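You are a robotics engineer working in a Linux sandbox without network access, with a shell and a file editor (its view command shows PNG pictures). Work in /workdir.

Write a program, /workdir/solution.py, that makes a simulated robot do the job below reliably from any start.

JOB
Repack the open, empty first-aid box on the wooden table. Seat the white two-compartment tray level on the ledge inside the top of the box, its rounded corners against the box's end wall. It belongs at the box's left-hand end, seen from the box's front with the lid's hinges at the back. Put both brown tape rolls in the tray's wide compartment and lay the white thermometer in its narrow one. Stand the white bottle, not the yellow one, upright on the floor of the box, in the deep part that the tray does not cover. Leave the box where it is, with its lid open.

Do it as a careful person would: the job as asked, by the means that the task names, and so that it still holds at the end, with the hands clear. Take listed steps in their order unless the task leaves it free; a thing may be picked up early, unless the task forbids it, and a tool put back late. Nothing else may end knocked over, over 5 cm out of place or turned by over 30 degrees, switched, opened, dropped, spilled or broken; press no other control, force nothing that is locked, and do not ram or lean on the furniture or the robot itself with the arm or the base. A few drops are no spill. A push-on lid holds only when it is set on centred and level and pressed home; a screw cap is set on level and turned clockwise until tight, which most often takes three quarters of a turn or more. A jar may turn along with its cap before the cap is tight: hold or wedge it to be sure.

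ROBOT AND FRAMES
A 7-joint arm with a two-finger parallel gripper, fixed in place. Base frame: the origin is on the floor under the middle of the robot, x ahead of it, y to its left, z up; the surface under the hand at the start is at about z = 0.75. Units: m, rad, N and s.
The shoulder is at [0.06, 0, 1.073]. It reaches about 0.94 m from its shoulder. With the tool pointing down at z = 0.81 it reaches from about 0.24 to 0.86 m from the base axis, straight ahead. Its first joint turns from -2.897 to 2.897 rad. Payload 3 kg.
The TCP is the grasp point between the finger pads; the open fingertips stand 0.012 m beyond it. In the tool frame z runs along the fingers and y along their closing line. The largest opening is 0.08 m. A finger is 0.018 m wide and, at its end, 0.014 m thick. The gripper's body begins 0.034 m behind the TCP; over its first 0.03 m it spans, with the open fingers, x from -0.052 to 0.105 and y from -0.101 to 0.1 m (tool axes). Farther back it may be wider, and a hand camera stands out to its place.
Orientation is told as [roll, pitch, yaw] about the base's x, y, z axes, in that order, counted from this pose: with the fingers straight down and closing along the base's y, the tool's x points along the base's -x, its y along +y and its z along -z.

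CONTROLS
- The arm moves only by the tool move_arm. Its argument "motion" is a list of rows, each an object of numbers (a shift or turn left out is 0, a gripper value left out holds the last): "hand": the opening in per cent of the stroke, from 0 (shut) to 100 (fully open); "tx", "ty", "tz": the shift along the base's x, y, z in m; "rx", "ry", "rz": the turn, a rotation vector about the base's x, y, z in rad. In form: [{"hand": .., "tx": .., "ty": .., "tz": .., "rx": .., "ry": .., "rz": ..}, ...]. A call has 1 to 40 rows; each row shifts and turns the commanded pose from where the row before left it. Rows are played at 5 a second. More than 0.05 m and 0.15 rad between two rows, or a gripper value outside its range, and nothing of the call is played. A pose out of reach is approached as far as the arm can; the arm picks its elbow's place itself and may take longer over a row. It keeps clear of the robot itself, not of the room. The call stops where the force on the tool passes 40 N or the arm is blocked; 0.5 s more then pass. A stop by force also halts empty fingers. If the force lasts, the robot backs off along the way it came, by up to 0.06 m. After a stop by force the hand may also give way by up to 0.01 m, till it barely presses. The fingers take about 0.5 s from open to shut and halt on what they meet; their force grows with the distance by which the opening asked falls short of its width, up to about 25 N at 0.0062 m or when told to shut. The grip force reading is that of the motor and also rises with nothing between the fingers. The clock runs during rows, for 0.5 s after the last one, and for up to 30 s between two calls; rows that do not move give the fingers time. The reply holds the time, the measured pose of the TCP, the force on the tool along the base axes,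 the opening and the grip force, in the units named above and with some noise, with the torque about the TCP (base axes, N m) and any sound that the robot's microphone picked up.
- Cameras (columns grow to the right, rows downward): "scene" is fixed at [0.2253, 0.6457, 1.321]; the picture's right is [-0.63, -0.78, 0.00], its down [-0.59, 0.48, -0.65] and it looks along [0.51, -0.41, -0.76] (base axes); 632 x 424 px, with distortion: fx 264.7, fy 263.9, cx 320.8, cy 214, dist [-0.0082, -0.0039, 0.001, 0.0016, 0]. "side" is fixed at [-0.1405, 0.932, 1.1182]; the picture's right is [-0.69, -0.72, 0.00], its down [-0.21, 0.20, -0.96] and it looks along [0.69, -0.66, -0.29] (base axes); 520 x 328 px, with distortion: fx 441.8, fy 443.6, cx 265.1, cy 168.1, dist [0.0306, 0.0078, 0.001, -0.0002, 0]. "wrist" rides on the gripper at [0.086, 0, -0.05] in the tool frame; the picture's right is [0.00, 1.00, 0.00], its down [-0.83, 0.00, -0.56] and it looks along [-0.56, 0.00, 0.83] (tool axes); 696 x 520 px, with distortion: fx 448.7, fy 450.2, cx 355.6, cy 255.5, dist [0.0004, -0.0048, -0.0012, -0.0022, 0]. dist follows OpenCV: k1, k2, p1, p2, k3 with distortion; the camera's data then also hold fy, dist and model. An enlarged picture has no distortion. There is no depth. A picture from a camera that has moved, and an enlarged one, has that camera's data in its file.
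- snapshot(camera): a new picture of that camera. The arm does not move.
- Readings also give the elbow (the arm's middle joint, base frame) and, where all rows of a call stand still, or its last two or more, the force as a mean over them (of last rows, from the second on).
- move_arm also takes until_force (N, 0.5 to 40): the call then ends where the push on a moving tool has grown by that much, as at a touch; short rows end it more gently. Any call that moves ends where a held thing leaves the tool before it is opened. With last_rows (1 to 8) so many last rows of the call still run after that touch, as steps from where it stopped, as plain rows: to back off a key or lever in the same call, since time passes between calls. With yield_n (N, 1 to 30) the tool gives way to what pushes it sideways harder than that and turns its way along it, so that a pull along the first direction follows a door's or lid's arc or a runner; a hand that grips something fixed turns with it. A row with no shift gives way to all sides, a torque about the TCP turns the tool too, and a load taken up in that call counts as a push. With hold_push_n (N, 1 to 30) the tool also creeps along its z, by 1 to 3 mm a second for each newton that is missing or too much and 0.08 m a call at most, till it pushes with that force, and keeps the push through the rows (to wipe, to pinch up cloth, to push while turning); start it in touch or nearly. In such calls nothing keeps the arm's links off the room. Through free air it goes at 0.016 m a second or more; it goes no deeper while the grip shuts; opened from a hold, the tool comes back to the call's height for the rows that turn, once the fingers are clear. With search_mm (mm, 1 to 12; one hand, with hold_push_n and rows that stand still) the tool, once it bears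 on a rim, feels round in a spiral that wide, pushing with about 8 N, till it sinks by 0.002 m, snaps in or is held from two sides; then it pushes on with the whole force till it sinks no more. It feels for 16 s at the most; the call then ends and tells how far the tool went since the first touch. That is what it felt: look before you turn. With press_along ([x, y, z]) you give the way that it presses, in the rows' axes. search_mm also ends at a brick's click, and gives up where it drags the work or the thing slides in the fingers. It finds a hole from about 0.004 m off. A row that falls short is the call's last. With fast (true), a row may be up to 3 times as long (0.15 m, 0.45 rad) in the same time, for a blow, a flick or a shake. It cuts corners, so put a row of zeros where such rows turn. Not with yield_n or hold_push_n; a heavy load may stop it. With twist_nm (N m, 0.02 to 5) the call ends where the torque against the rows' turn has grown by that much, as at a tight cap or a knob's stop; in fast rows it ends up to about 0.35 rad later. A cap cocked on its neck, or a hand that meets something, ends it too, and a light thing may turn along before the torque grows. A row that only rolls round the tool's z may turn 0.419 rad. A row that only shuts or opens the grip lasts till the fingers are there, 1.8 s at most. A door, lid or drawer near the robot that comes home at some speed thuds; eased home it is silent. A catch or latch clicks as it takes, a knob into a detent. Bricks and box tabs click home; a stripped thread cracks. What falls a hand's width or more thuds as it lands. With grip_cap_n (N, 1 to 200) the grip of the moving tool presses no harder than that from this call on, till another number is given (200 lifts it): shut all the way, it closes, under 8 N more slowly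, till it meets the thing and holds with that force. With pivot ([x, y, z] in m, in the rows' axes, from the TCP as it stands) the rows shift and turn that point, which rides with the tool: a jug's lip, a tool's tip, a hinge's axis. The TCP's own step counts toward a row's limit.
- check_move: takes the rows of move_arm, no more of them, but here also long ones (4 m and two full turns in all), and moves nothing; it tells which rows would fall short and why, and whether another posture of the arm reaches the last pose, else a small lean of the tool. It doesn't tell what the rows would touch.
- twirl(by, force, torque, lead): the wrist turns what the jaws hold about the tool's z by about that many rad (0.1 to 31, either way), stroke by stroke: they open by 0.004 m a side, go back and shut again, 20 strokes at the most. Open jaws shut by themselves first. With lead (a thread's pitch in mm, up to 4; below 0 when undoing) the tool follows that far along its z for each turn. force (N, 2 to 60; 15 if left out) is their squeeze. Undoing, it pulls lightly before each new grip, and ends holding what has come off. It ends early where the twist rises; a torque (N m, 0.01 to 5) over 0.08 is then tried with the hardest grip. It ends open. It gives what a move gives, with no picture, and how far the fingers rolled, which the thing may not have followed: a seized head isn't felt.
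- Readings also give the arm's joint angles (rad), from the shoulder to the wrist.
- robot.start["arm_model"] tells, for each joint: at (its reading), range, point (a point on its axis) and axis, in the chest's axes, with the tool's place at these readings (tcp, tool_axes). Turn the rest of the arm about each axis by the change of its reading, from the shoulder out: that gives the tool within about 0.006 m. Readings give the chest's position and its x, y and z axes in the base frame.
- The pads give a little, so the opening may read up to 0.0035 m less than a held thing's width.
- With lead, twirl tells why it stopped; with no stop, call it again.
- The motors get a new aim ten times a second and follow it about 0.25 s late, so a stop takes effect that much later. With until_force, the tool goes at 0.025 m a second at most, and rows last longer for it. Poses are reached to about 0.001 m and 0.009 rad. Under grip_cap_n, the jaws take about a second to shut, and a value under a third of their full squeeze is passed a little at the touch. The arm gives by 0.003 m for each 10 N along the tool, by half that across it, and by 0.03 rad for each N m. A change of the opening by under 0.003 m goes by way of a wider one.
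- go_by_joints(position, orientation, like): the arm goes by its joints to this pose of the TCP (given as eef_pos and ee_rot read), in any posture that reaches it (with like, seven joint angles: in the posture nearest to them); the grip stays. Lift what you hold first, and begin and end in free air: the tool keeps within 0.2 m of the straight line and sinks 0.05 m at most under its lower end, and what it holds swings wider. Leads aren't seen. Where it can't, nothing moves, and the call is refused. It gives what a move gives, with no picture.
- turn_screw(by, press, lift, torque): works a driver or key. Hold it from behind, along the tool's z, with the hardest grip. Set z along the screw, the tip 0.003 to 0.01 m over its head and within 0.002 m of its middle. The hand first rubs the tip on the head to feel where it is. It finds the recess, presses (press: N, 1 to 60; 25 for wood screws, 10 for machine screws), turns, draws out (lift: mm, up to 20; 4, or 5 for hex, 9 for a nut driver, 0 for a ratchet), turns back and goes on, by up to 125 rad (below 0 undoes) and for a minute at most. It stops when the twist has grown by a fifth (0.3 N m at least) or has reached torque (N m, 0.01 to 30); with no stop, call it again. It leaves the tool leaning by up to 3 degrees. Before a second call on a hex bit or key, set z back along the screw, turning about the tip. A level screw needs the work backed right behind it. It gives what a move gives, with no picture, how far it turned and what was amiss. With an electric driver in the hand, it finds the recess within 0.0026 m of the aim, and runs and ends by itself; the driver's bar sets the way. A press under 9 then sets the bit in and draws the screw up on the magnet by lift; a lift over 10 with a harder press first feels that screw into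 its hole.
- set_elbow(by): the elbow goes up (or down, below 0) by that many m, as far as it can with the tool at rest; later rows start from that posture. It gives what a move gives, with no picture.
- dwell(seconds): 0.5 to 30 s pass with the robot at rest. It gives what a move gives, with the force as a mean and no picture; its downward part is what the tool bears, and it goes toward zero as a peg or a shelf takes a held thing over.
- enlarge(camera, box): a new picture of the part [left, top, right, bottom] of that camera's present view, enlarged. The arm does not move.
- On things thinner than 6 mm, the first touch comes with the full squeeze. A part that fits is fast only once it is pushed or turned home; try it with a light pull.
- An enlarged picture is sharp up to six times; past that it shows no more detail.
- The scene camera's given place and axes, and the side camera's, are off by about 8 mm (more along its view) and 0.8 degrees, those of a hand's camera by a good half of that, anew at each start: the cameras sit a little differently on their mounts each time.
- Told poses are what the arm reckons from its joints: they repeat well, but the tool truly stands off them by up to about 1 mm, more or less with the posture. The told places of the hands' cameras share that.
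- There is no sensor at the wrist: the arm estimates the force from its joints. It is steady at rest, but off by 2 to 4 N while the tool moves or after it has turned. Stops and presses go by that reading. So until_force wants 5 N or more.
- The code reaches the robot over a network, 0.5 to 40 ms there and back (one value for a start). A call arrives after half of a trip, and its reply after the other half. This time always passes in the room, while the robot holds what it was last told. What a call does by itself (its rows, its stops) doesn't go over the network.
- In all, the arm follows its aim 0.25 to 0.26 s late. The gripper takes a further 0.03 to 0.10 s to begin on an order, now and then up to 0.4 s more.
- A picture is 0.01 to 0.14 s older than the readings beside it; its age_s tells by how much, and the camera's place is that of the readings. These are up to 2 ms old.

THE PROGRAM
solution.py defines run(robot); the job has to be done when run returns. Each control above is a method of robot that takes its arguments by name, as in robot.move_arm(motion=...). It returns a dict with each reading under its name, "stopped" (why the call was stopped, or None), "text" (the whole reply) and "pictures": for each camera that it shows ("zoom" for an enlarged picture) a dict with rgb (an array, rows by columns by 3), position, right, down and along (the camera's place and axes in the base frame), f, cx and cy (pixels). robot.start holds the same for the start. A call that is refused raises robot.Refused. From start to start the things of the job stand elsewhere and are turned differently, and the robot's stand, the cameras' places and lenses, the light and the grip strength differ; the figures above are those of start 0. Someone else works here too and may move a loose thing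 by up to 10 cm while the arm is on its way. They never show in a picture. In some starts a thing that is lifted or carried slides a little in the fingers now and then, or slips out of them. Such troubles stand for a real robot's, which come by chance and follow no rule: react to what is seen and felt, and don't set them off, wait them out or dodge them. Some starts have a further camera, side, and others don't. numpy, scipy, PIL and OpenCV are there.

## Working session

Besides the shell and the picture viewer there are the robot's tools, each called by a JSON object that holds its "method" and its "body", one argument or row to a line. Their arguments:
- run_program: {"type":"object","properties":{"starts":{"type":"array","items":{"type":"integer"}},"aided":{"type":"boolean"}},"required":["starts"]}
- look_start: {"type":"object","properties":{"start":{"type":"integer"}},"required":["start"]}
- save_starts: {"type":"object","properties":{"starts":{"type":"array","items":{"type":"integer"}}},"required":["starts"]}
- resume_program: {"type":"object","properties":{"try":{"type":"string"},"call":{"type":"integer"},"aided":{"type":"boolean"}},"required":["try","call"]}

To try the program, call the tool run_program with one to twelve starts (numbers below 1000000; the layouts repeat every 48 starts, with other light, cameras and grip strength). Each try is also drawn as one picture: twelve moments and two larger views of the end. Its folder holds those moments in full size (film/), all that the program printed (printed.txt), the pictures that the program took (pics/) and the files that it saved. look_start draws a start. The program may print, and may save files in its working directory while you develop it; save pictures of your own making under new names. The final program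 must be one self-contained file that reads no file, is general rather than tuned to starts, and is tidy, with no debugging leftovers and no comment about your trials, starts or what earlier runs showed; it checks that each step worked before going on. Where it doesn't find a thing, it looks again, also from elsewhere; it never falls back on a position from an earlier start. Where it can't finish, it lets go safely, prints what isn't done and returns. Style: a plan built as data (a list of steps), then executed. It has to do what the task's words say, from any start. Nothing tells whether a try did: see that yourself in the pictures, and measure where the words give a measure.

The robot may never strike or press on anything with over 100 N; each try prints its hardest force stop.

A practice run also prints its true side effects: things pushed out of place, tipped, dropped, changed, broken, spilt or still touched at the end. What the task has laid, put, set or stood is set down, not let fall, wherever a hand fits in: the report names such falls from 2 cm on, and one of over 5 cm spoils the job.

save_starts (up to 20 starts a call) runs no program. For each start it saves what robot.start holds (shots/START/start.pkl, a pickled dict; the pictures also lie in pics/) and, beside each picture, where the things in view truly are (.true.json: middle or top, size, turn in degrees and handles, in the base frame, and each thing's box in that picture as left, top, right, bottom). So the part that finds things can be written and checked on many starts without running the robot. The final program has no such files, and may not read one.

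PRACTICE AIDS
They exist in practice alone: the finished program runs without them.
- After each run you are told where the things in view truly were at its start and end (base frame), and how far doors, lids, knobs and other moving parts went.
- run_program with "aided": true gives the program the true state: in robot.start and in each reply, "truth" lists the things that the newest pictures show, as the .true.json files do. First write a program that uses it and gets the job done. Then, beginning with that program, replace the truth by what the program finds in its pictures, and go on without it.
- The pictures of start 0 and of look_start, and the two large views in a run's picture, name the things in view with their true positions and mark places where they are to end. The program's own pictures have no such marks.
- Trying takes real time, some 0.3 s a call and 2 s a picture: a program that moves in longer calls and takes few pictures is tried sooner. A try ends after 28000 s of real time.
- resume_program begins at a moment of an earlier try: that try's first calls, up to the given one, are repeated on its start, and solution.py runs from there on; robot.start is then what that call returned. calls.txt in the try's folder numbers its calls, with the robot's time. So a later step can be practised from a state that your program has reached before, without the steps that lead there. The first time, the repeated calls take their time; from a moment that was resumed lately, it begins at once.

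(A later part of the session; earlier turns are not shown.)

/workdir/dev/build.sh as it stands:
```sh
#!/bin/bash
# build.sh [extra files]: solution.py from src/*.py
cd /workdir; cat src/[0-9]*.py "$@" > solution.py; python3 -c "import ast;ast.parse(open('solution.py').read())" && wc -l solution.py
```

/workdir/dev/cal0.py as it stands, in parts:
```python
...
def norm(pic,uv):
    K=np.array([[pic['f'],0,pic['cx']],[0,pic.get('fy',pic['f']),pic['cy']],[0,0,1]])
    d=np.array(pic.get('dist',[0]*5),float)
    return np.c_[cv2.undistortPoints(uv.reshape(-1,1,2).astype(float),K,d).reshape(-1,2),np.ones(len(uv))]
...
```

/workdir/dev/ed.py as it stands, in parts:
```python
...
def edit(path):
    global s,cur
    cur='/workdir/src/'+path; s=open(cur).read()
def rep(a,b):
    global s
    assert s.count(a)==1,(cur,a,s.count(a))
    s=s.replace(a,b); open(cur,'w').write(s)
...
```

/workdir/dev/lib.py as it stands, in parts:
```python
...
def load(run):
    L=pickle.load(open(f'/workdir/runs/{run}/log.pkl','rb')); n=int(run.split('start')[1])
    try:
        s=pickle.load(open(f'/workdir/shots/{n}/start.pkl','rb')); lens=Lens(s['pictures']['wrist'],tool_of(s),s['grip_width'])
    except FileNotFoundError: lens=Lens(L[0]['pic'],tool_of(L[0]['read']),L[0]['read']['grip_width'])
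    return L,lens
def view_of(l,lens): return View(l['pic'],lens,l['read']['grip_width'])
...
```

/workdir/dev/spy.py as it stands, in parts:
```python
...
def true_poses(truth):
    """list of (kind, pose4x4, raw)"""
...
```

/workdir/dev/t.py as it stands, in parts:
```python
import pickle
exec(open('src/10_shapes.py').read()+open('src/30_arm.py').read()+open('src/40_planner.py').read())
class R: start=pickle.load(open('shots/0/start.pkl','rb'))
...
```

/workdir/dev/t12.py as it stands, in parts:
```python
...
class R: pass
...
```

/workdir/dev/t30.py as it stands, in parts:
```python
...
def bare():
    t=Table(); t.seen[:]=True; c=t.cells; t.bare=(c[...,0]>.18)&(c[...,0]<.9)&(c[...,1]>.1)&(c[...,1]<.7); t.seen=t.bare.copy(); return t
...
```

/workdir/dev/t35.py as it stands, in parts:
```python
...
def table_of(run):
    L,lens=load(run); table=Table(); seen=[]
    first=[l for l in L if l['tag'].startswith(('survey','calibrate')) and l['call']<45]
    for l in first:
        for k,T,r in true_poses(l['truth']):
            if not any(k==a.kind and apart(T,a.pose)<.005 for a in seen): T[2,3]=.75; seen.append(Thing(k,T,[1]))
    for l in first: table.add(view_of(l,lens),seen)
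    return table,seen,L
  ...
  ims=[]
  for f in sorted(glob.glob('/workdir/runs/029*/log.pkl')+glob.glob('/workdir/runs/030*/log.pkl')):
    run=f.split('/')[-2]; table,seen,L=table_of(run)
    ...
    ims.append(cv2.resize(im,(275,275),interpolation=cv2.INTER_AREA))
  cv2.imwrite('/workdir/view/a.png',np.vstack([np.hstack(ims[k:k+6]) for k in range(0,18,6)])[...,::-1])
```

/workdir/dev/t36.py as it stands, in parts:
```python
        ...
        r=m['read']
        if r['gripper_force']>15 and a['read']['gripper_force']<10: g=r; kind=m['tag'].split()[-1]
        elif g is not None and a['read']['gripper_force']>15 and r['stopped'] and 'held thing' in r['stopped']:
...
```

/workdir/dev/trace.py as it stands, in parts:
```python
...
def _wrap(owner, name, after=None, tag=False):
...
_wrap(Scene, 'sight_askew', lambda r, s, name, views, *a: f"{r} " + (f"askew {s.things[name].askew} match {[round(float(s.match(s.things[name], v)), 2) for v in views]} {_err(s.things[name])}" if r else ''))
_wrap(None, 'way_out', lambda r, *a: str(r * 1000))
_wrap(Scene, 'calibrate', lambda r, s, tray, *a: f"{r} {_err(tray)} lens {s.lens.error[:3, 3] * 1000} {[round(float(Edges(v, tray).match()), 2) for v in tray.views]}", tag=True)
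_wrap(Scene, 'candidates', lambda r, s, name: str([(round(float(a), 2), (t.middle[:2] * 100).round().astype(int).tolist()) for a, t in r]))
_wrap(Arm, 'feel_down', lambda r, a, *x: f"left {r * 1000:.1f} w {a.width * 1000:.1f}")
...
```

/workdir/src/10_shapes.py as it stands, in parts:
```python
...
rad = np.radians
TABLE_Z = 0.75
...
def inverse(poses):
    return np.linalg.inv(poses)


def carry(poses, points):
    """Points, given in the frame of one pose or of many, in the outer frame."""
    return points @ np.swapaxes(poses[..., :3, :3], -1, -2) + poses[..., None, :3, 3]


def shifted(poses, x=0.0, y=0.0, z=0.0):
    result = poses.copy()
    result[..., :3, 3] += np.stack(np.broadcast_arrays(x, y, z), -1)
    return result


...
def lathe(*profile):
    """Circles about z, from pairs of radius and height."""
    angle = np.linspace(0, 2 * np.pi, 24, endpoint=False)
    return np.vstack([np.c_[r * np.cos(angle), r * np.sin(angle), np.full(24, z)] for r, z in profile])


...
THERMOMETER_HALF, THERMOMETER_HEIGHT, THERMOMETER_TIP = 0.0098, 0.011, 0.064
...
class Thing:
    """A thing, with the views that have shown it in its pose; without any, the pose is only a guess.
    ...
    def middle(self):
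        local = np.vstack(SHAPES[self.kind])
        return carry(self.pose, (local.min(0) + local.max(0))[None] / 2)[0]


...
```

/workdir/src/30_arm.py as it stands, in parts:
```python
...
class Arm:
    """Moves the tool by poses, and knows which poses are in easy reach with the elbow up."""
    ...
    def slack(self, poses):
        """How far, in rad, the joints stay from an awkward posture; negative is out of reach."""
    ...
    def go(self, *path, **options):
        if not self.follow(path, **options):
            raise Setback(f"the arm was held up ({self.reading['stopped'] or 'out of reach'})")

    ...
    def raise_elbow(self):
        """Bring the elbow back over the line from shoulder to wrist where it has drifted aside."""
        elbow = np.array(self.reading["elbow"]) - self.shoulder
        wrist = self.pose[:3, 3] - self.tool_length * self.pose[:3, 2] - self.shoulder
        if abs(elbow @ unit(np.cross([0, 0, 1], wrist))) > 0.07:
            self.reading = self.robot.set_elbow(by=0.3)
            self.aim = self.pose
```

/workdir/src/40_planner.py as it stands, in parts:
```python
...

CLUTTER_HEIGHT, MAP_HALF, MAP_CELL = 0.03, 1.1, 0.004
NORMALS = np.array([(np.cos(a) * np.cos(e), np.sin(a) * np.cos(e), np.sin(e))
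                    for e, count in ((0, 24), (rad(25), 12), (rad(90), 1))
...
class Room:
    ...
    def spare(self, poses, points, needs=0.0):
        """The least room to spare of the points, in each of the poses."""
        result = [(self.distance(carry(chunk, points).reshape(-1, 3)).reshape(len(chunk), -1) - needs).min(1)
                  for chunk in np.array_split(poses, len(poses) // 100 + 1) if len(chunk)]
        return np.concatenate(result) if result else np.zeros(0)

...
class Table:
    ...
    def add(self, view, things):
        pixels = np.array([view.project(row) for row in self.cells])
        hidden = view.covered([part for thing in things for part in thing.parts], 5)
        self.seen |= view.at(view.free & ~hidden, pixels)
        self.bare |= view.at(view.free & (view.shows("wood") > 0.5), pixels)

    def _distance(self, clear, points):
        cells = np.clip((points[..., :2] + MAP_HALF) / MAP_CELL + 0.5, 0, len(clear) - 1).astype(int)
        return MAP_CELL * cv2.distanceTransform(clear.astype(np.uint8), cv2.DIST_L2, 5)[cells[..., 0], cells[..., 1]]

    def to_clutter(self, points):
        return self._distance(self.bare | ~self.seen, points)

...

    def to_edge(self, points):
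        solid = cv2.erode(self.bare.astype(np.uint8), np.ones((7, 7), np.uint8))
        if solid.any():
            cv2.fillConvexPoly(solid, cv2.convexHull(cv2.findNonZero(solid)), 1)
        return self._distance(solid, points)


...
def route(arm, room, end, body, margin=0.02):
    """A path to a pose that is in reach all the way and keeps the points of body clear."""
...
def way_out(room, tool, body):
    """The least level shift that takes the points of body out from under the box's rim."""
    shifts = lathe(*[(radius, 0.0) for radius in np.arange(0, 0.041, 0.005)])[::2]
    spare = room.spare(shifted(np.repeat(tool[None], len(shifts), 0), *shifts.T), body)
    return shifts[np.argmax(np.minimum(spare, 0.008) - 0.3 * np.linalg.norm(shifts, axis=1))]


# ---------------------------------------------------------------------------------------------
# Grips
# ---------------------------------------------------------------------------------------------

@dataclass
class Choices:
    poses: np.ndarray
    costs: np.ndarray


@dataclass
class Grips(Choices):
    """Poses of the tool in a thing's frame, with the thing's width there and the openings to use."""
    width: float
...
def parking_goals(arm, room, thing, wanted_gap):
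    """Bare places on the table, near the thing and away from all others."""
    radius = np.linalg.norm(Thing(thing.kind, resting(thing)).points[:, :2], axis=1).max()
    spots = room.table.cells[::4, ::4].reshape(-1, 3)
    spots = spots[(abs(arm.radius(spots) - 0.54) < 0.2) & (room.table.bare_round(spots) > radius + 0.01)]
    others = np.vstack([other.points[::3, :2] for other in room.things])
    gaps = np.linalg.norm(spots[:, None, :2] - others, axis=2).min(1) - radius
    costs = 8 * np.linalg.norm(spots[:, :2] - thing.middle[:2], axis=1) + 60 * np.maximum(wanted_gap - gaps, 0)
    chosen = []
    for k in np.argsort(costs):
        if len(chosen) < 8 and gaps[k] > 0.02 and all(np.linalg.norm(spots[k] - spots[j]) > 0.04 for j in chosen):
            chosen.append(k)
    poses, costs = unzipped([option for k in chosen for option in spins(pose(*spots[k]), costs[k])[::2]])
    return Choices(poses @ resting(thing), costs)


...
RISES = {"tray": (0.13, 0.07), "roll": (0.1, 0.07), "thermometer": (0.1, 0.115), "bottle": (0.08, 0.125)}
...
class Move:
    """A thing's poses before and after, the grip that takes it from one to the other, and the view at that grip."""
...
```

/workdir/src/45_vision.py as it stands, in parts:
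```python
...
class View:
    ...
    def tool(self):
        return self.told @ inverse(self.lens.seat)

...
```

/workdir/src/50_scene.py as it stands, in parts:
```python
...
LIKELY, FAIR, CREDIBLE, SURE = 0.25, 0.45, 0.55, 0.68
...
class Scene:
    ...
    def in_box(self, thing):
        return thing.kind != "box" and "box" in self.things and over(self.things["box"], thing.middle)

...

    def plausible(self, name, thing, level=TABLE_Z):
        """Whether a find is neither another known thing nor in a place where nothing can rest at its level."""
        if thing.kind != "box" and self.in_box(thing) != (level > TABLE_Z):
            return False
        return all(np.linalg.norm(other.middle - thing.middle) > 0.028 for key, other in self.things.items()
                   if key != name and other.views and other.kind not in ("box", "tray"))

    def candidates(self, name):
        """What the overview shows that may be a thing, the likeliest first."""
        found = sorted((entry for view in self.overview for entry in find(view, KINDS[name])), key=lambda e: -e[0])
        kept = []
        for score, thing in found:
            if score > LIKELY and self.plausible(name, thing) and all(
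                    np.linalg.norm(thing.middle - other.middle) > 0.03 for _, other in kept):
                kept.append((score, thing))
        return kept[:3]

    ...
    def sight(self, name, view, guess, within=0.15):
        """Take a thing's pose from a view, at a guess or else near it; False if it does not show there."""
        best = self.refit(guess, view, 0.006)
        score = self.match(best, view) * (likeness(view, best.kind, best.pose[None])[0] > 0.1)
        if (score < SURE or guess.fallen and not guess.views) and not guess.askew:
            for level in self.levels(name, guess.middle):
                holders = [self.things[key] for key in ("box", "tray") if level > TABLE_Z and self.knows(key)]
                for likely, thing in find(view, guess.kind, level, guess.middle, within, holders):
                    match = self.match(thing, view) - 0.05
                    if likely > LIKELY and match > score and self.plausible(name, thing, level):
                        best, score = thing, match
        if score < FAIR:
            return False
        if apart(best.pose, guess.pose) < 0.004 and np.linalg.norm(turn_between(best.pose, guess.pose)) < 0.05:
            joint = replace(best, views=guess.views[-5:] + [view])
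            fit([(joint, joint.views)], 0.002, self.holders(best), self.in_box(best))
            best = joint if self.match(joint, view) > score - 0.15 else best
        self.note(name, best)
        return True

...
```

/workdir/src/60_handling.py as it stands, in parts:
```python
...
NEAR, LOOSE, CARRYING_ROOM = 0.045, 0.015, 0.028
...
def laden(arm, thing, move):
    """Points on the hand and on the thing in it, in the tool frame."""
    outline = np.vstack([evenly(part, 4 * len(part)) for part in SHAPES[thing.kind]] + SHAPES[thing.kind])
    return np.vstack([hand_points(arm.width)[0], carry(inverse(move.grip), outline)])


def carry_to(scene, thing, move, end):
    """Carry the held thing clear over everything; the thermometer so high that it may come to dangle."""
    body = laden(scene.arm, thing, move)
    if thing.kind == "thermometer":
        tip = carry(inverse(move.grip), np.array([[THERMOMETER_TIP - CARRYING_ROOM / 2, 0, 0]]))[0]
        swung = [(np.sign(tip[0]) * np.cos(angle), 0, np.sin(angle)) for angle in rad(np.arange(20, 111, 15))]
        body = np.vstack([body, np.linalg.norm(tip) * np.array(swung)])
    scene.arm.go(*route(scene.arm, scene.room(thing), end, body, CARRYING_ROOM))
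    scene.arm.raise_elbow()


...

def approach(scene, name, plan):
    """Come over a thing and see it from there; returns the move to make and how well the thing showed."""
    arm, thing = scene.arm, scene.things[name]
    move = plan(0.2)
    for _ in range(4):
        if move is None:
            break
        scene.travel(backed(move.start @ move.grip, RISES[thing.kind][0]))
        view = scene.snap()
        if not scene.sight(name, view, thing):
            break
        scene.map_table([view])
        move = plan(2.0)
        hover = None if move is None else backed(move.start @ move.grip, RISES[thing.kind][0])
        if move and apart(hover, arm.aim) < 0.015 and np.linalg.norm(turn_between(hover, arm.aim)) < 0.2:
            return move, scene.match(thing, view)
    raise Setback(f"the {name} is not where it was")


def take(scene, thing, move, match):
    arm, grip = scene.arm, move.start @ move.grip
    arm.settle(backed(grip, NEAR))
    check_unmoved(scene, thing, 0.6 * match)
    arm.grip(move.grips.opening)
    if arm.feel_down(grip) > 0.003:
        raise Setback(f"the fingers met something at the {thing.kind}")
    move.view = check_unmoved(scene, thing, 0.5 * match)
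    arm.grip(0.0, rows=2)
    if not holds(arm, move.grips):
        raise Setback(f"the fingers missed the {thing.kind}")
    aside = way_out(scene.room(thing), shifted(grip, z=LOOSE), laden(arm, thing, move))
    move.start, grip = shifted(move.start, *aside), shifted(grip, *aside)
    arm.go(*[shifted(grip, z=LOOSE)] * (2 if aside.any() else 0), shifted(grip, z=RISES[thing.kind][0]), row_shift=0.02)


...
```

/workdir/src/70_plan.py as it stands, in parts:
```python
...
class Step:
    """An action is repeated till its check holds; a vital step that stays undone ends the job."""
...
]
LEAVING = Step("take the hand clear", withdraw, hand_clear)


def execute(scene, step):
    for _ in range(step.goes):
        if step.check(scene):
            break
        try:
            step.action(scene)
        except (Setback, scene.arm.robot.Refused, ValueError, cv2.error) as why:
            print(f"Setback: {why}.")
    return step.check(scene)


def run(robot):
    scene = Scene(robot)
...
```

```bash
cd /workdir/dev && cat ed.py && python3 - <<'PYEOF'
import ed
ed.edit('40_planner.py')
ed.rep('''CLUTTER_HEIGHT, MAP_HALF, MAP_CELL = 0.03, 1.1, 0.004
''','''CLUTTER_HEIGHT, EDGE_ROOM, MAP_HALF, MAP_CELL = 0.03, 0.16, 1.1, 0.004
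''')
ed.rep('''    def to_edge(self, points):
        solid = cv2.erode(self.bare.astype(np.uint8), np.ones((7, 7), np.uint8))
        if solid.any():
            cv2.fillConvexPoly(solid, cv2.convexHull(cv2.findNonZero(solid)), 1)
        return self._distance(solid, points)
''','''    def brink(self, points):
        """By how much points lie nearer to the table's edge than is safe."""
        solid = cv2.erode(self.bare.astype(np.uint8), np.ones((7, 7), np.uint8))
        if solid.any():
            cv2.fillConvexPoly(solid, cv2.convexHull(cv2.findNonZero(solid)), 1)
        return np.maximum(EDGE_ROOM - self._distance(solid, points), 0)
''')
ed.rep('''    return shifts[np.argmax(np.minimum(spare, 0.008) - 0.3 * np.linalg.norm(shifts, axis=1))]
''','''    return shifts[np.argmax(np.minimum(spare, 0.008) - 0.3 * np.linalg.norm(shifts, axis=1))]


def way_inward(arm, room, thing, tool, body, rise):
    """The level shift to make while rising that takes a thing off the table's brink, as far as the way is free."""
    shifts = lathe(*[(radius, 0.0) for radius in np.arange(0, 0.121, 0.03)])
    steps = np.linspace(0.25, 1, 7)[:, None, None] * (shifts + [0, 0, rise])
    poses = shifted(np.repeat(tool[None], steps[..., 0].size, 0), *steps.reshape(-1, 3).T)
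    points = carry(poses, body)
    on_clutter = ((room.table.to_clutter(points) == 0) & (room.table.brink(points) < EDGE_ROOM - 0.01)
                  & (points[..., 2] < TABLE_Z + CLUTTER_HEIGHT + 0.012))
    free = (arm.slack(poses) > 0) & (room.spare(poses, body) > 0.01) & ~on_clutter.any(1)
    usable = free.reshape(len(steps), -1).all(0) | ~shifts.any(1)
    costs = room.table.brink(thing.middle + shifts) + 0.2 * np.linalg.norm(shifts, axis=1)
    return shifts[usable][costs[usable].argmin()]
''')
ed.rep('''    """Bare places on the table, near the thing and away from all others."""''','''    """Bare places on the table, near the thing and away from all others and from the edge."""''')
ed.rep('''    costs = 8 * np.linalg.norm(spots[:, :2] - thing.middle[:2], axis=1) + 60 * np.maximum(wanted_gap - gaps, 0)
''','''    costs = (8 * np.linalg.norm(spots[:, :2] - thing.middle[:2], axis=1) + 60 * np.maximum(wanted_gap - gaps, 0)
             + 15 * room.table.brink(spots))
''')
ed.edit('60_handling.py')
ed.rep('''def carry_to(scene, thing, move, end):
    """Carry the held thing clear over everything; the thermometer so high that it may come to dangle."""
    body = laden(scene.arm, thing, move)
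    if thing.kind == "thermometer":
        tip = carry(inverse(move.grip), np.array([[THERMOMETER_TIP - CARRYING_ROOM / 2, 0, 0]]))[0]
        swung = [(np.sign(tip[0]) * np.cos(angle), 0, np.sin(angle)) for angle in rad(np.arange(20, 111, 15))]
        body = np.vstack([body, np.linalg.norm(tip) * np.array(swung)])
    scene.arm.go(*route(scene.arm, scene.room(thing), end, body, CARRYING_ROOM))
    scene.arm.raise_elbow()
''','''def dangling(arm, thermometer, move):
    """The same points for the thermometer, and those through which its tip may swing down."""
    tip = carry(inverse(move.grip), np.array([[THERMOMETER_TIP - CARRYING_ROOM / 2, 0, 0]]))[0]
    swung = [(np.sign(tip[0]) * np.cos(angle), 0, np.sin(angle)) for angle in rad(np.arange(20, 111, 15))]
    return np.vstack([laden(arm, thermometer, move), np.linalg.norm(tip) * np.array(swung)])


def carry_to(scene, thing, move, end):
    """Carry the held thing clear over everything."""
    body = (dangling if thing.kind == "thermometer" else laden)(scene.arm, thing, move)
    scene.arm.go(*route(scene.arm, scene.room(thing), end, body, CARRYING_ROOM))
    scene.arm.raise_elbow()


def lift(scene, thing, move):
    """Rise with a thing, out from under the box's rim; with the thermometer, slanting away from the table's edge."""
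    arm, room, rise = scene.arm, scene.room(thing), RISES[thing.kind][0] - LOOSE
    aside = way_out(room, shifted(move.start @ move.grip, z=LOOSE), laden(arm, thing, move))
    move.start = shifted(move.start, *aside)
    loose, inward = shifted(move.start @ move.grip, z=LOOSE), np.zeros(3)
    if thing.kind == "thermometer":
        inward = way_inward(arm, room, thing, loose, dangling(arm, thing, move), rise)
    arm.go(*[loose] * (2 * aside.any() + inward.any()), shifted(loose, *inward[:2], rise), row_shift=0.02)
''')
ed.rep('''    aside = way_out(scene.room(thing), shifted(grip, z=LOOSE), laden(arm, thing, move))
    move.start, grip = shifted(move.start, *aside), shifted(grip, *aside)
    arm.go(*[shifted(grip, z=LOOSE)] * (2 if aside.any() else 0), shifted(grip, z=RISES[thing.kind][0]), row_shift=0.02)
''','''    lift(scene, thing, move)
''')
ed.edit('50_scene.py')
ed.rep('''    def plausible(self, name, thing, level=TABLE_Z):
        """Whether a find is neither another known thing nor in a place where nothing can rest at its level."""
        if thing.kind != "box" and self.in_box(thing) != (level > TABLE_Z):
            return False
''','''    def plausible(self, name, score, thing, level=TABLE_Z):
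        """Whether a find is neither clutter, nor another known thing, nor where nothing can rest at its level."""
        if score < LIKELY or score < FAIR and level == TABLE_Z and self.table.to_clutter(thing.middle) == 0:
            return False
        if thing.kind != "box" and self.in_box(thing) != (level > TABLE_Z):
            return False
''')
ed.rep('''            if score > LIKELY and self.plausible(name, thing) and all(''','''            if self.plausible(name, score, thing) and all(''')
ed.rep('''                    if likely > LIKELY and match > score and self.plausible(name, thing, level):''','''                    if match > score and self.plausible(name, likely, thing, level):''')
ed.edit('70_plan.py')
ed.rep('''def execute(scene, step):
    for _ in range(step.goes):
        if step.check(scene):
            break
        try:
            step.action(scene)
        except (Setback, scene.arm.robot.Refused, ValueError, cv2.error) as why:
            print(f"Setback: {why}.")
''','''def execute(scene, step):
    setbacks = 0
    for _ in range(step.goes):
        if step.check(scene) or setbacks == SETBACKS_IN_A_ROW:
            break
        try:
            step.action(scene)
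            setbacks = 0
        except (Setback, scene.arm.robot.Refused, ValueError, cv2.error) as why:
            print(f"Setback: {why}.")
            setbacks += 1
''')
ed.rep('''LEAVING = Step("take the hand clear", withdraw, hand_clear)
''','''LEAVING = Step("take the hand clear", withdraw, hand_clear)
SETBACKS_IN_A_ROW = 7
''')
PYEOF
cd /workdir && awk 'length>120{print FILENAME": "FNR}' src/*.py; cat dev/t12.py | head -30
```

```text
s=cur=None
def edit(path):
    global s,cur
    cur='/workdir/src/'+path; s=open(cur).read()
def rep(a,b):
    global s
    assert s.count(a)==1,(cur,a,s.count(a))
    s=s.replace(a,b); open(cur,'w').write(s)
def between(a,b,new):
    global s
    i=s.index(a); j=len(s) if b is None else s.index(b,i)
    s=s[:i]+new+s[j:]; open(cur,'w').write(s)
from lib import *
import json
class R: pass
def world(n):
    r=R(); r.start=pickle.load(open(f'/workdir/shots/{n}/start.pkl','rb')); arm=Arm(r); things={}
    seen=[]
    for f in glob.glob(f'/workdir/shots/{n}/pics/*.true.json'):
        for k,T,_ in true_poses(json.load(open(f))):
            if not any(k==a and apart(T,B)<.005 for a,B in seen): seen.append((k,T))
    for k,T in seen:
        T[2,3]=.75
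        things[k if k!='roll' else 'second roll' if 'first roll' in things else 'first roll']=Thing(k,T,[1])
    return arm,things
def packed(things):
    things['tray'].pose=things['box'].pose@pose(SEAT_X,0,BOX_LEDGE)
    for k,y in (('first roll',.018),('second roll',-.036)): things[k]=Thing('roll',things['tray'].pose@pose(WIDE_X,y,TRAY_FLOOR),[1])
if __name__=='__main__':
  for n in (3,19):
    arm,things=world(n); packed(things); th=things['thermometer']; room=Room([t for t in things.values() if t is not th],Table())
    G=thermometer_grips(); goals=thermometer_goals(things,th)
    _,c1=best_ends(arm,room,Choices(th.pose[None],np.zeros(1)),G.poses,G.opening,.1)
    e,c2=best_ends(arm,room,goals,G.poses,G.release,.07)
    print(n,th.middle,np.degrees(heading(th.pose)))
    for g,a,b,E in zip(G.poses[:28],c1,c2,e): print('  ',g[0,3],g[0,0].round(),np.degrees(np.arcsin(g[0,2])).round(),a.round(1),b.round(1),E[2,3].round(3),np.degrees([heading(E),tilt(E)]).round(),arm.slack((th.pose@g)[None]))
```

```bash
cd /workdir/dev && python3 - <<'PYEOF'
import ed
ed.edit('60_handling.py')
ed.rep("arm.go(*[loose] * (2 * aside.any() + inward.any()), shifted","arm.go(*[loose] * int(2 * aside.any() + inward.any()), shifted")
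PYEOF
cat > t37.py <<'PYEOF'
from lib import *
from t35 import table_of
from t12 import R
ims=[]
for f in sorted(glob.glob('/workdir/runs/029*/log.pkl')+glob.glob('/workdir/runs/030*/log.pkl')):
    run=f.split('/')[-2]; table,seen,L=table_of(run); _,lens=load(run)
    r=R(); r.start=pickle.load(open(f'/workdir/shots/{int(run.split("start")[1])%48}/start.pkl','rb')) if glob.glob(f'/workdir/shots/{int(run.split("start")[1])%48}/start.pkl') else pickle.load(open('/workdir/shots/0/start.pkl','rb'))
    arm=Arm(r)
    for l in L:
        if l['tag'].startswith('approach'): table.add(view_of(l,lens),[Thing(k,T,[1]) for k,T,_ in true_poses(l['truth'])])
        if l['tag']=='take thermometer': break
    M=pickle.load(open(f.replace('log','moves'),'rb'))
    m=next(m for m in M if m['tag']=='take thermometer' and m['read']['gripper_force']>15)
    arm.reading=m['read']; things=[Thing(k,T,[1]) for k,T,_ in true_poses(l['truth'])]
    th=next(t for t in things if t.kind=='thermometer')
    others=[t for t in things if t is not th]+[t for t in seen if t.kind in('box','bottle')]
    move=Move(th.pose,None,inverse(th.pose)@arm.pose,None); t0=time.time()
    body=dangling(arm,th,move); loose=shifted(arm.pose,z=LOOSE)
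    w=way_inward(arm,Room(others,table),th,loose,body,.085)
    print(run,'brink %.0f -> %.0f'%(100*table.brink(th.middle),100*table.brink(th.middle+w)),w*100,'%.2fs'%(time.time()-t0))
    im=np.zeros(table.bare.shape+(3,),np.uint8); im[table.seen]=(120,0,0); im[table.bare]=(200,170,60)
    px=lambda p:tuple(int(x) for x in ((p[:2]+1.1)/.004)[::-1])
    for t in others+[th]: cv2.fillConvexPoly(im,cv2.convexHull(np.array([px(p) for p in t.points])),(255,255,255) if t is not th else (0,0,255))
    cv2.arrowedLine(im,px(th.middle),px(th.middle+w),(0,160,0),2)
    c=px(th.middle); im=np.pad(im,((80,80),(80,80),(0,0)))[c[1]:c[1]+160,c[0]:c[0]+160]; ims.append(np.pad(im,((2,2),(2,2),(0,0)),constant_values=128))
cv2.imwrite('/workdir/view/a.png',np.vstack([np.hstack(ims[k:k+6]) for k in range(0,24,6)])[...,::-1])
PYEOF
python3 t37.py
```

```text
029_start56 brink 4 -> 0 [-0. -6.  0.] 0.13s
029_start58 brink 11 -> 0 [12.  0.  0.] 0.29s
029_start64 brink 5 -> 0 [ 4.2 -4.2  0. ] 0.11s
029_start65 brink 2 -> 0 [3. 0. 0.] 0.12s
029_start66 brink 5 -> 0 [ 3.  -5.2  0. ] 0.14s
029_start67 brink 9 -> 9 [0. 0. 0.] 0.35s
029_start68 brink 5 -> 0 [4.2 4.2 0. ] 0.13s
029_start69 brink 2 -> 0 [-2.1 -2.1  0. ] 0.13s
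029_start71 brink 8 -> 0 [-7.8  4.5  0. ] 0.13s
029_start72 brink 0 -> 0 [0. 0. 0.] 0.14s
029_start73 brink 4 -> 0 [5.8 1.6 0. ] 0.12s
029_start78 brink 6 -> 0 [6. 0. 0.] 0.14s
030_start101 brink 2 -> 0 [3. 0. 0.] 0.44s
030_start104 brink 0 -> 0 [0. 0. 0.] 0.13s
030_start109 brink 10 -> 0 [10.4 -6.   0. ] 0.13s
030_start110 brink 10 -> 2 [-0. -9.  0.] 0.27s
030_start115 brink 9 -> 9 [0. 0. 0.] 0.34s
030_start118 brink 8 -> 0 [9. 0. 0.] 0.32s
030_start122 brink 7 -> 1 [-4.2  4.2  0. ] 0.36s
030_start123 brink 10 -> 0 [-11.6   3.1   0. ] 0.13s
030_start124 brink 8 -> 0 [-0. -9.  0.] 0.14s
030_start125 brink 13 -> 1 [ -0. -12.   0.] 0.15s
030_start127 brink 10 -> 0 [ -6.  -10.4   0. ] 0.17s
030_start99 brink 2 -> 0 [ 2.1 -2.1  0. ] 0.42s
```

View /workdir/view/a.png

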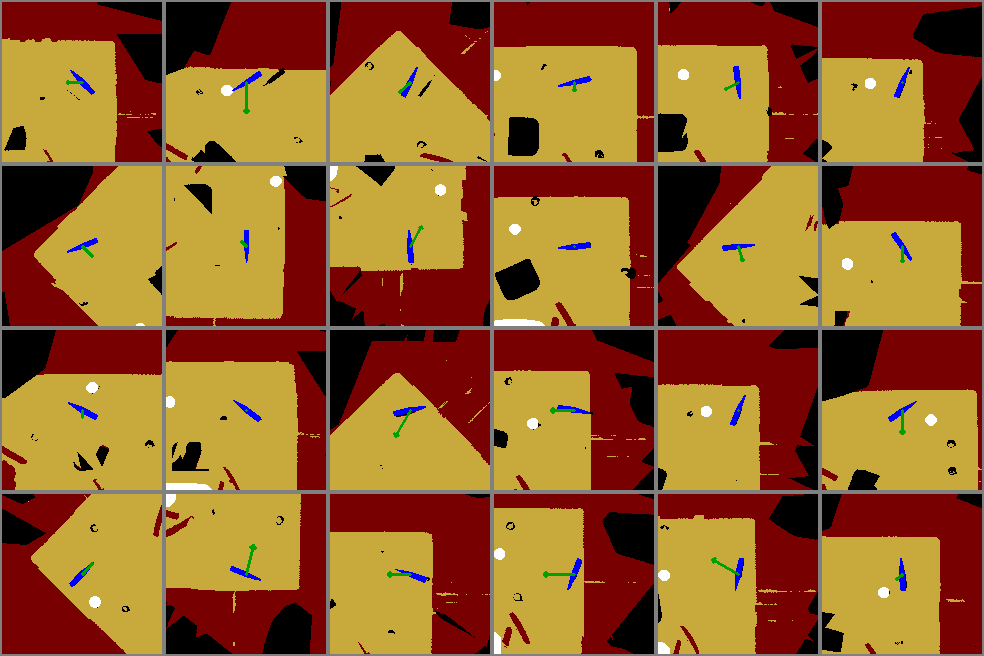

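```bash
cd /workdir && python3 - <<'PYEOF'
s=open('dev/trace.py').read()
s=s.replace("_wrap(None, 'way_out', lambda r, *a: str(r * 1000))\n","_wrap(None, 'way_out', lambda r, *a: str(r * 1000))\n_wrap(None, 'way_inward', lambda r, *a: str(r * 1000))\n")
open('dev/trace.py','w').write(s)
PYEOF
dev/build.sh dev/trace.py
```

```text
1884 solution.py
```

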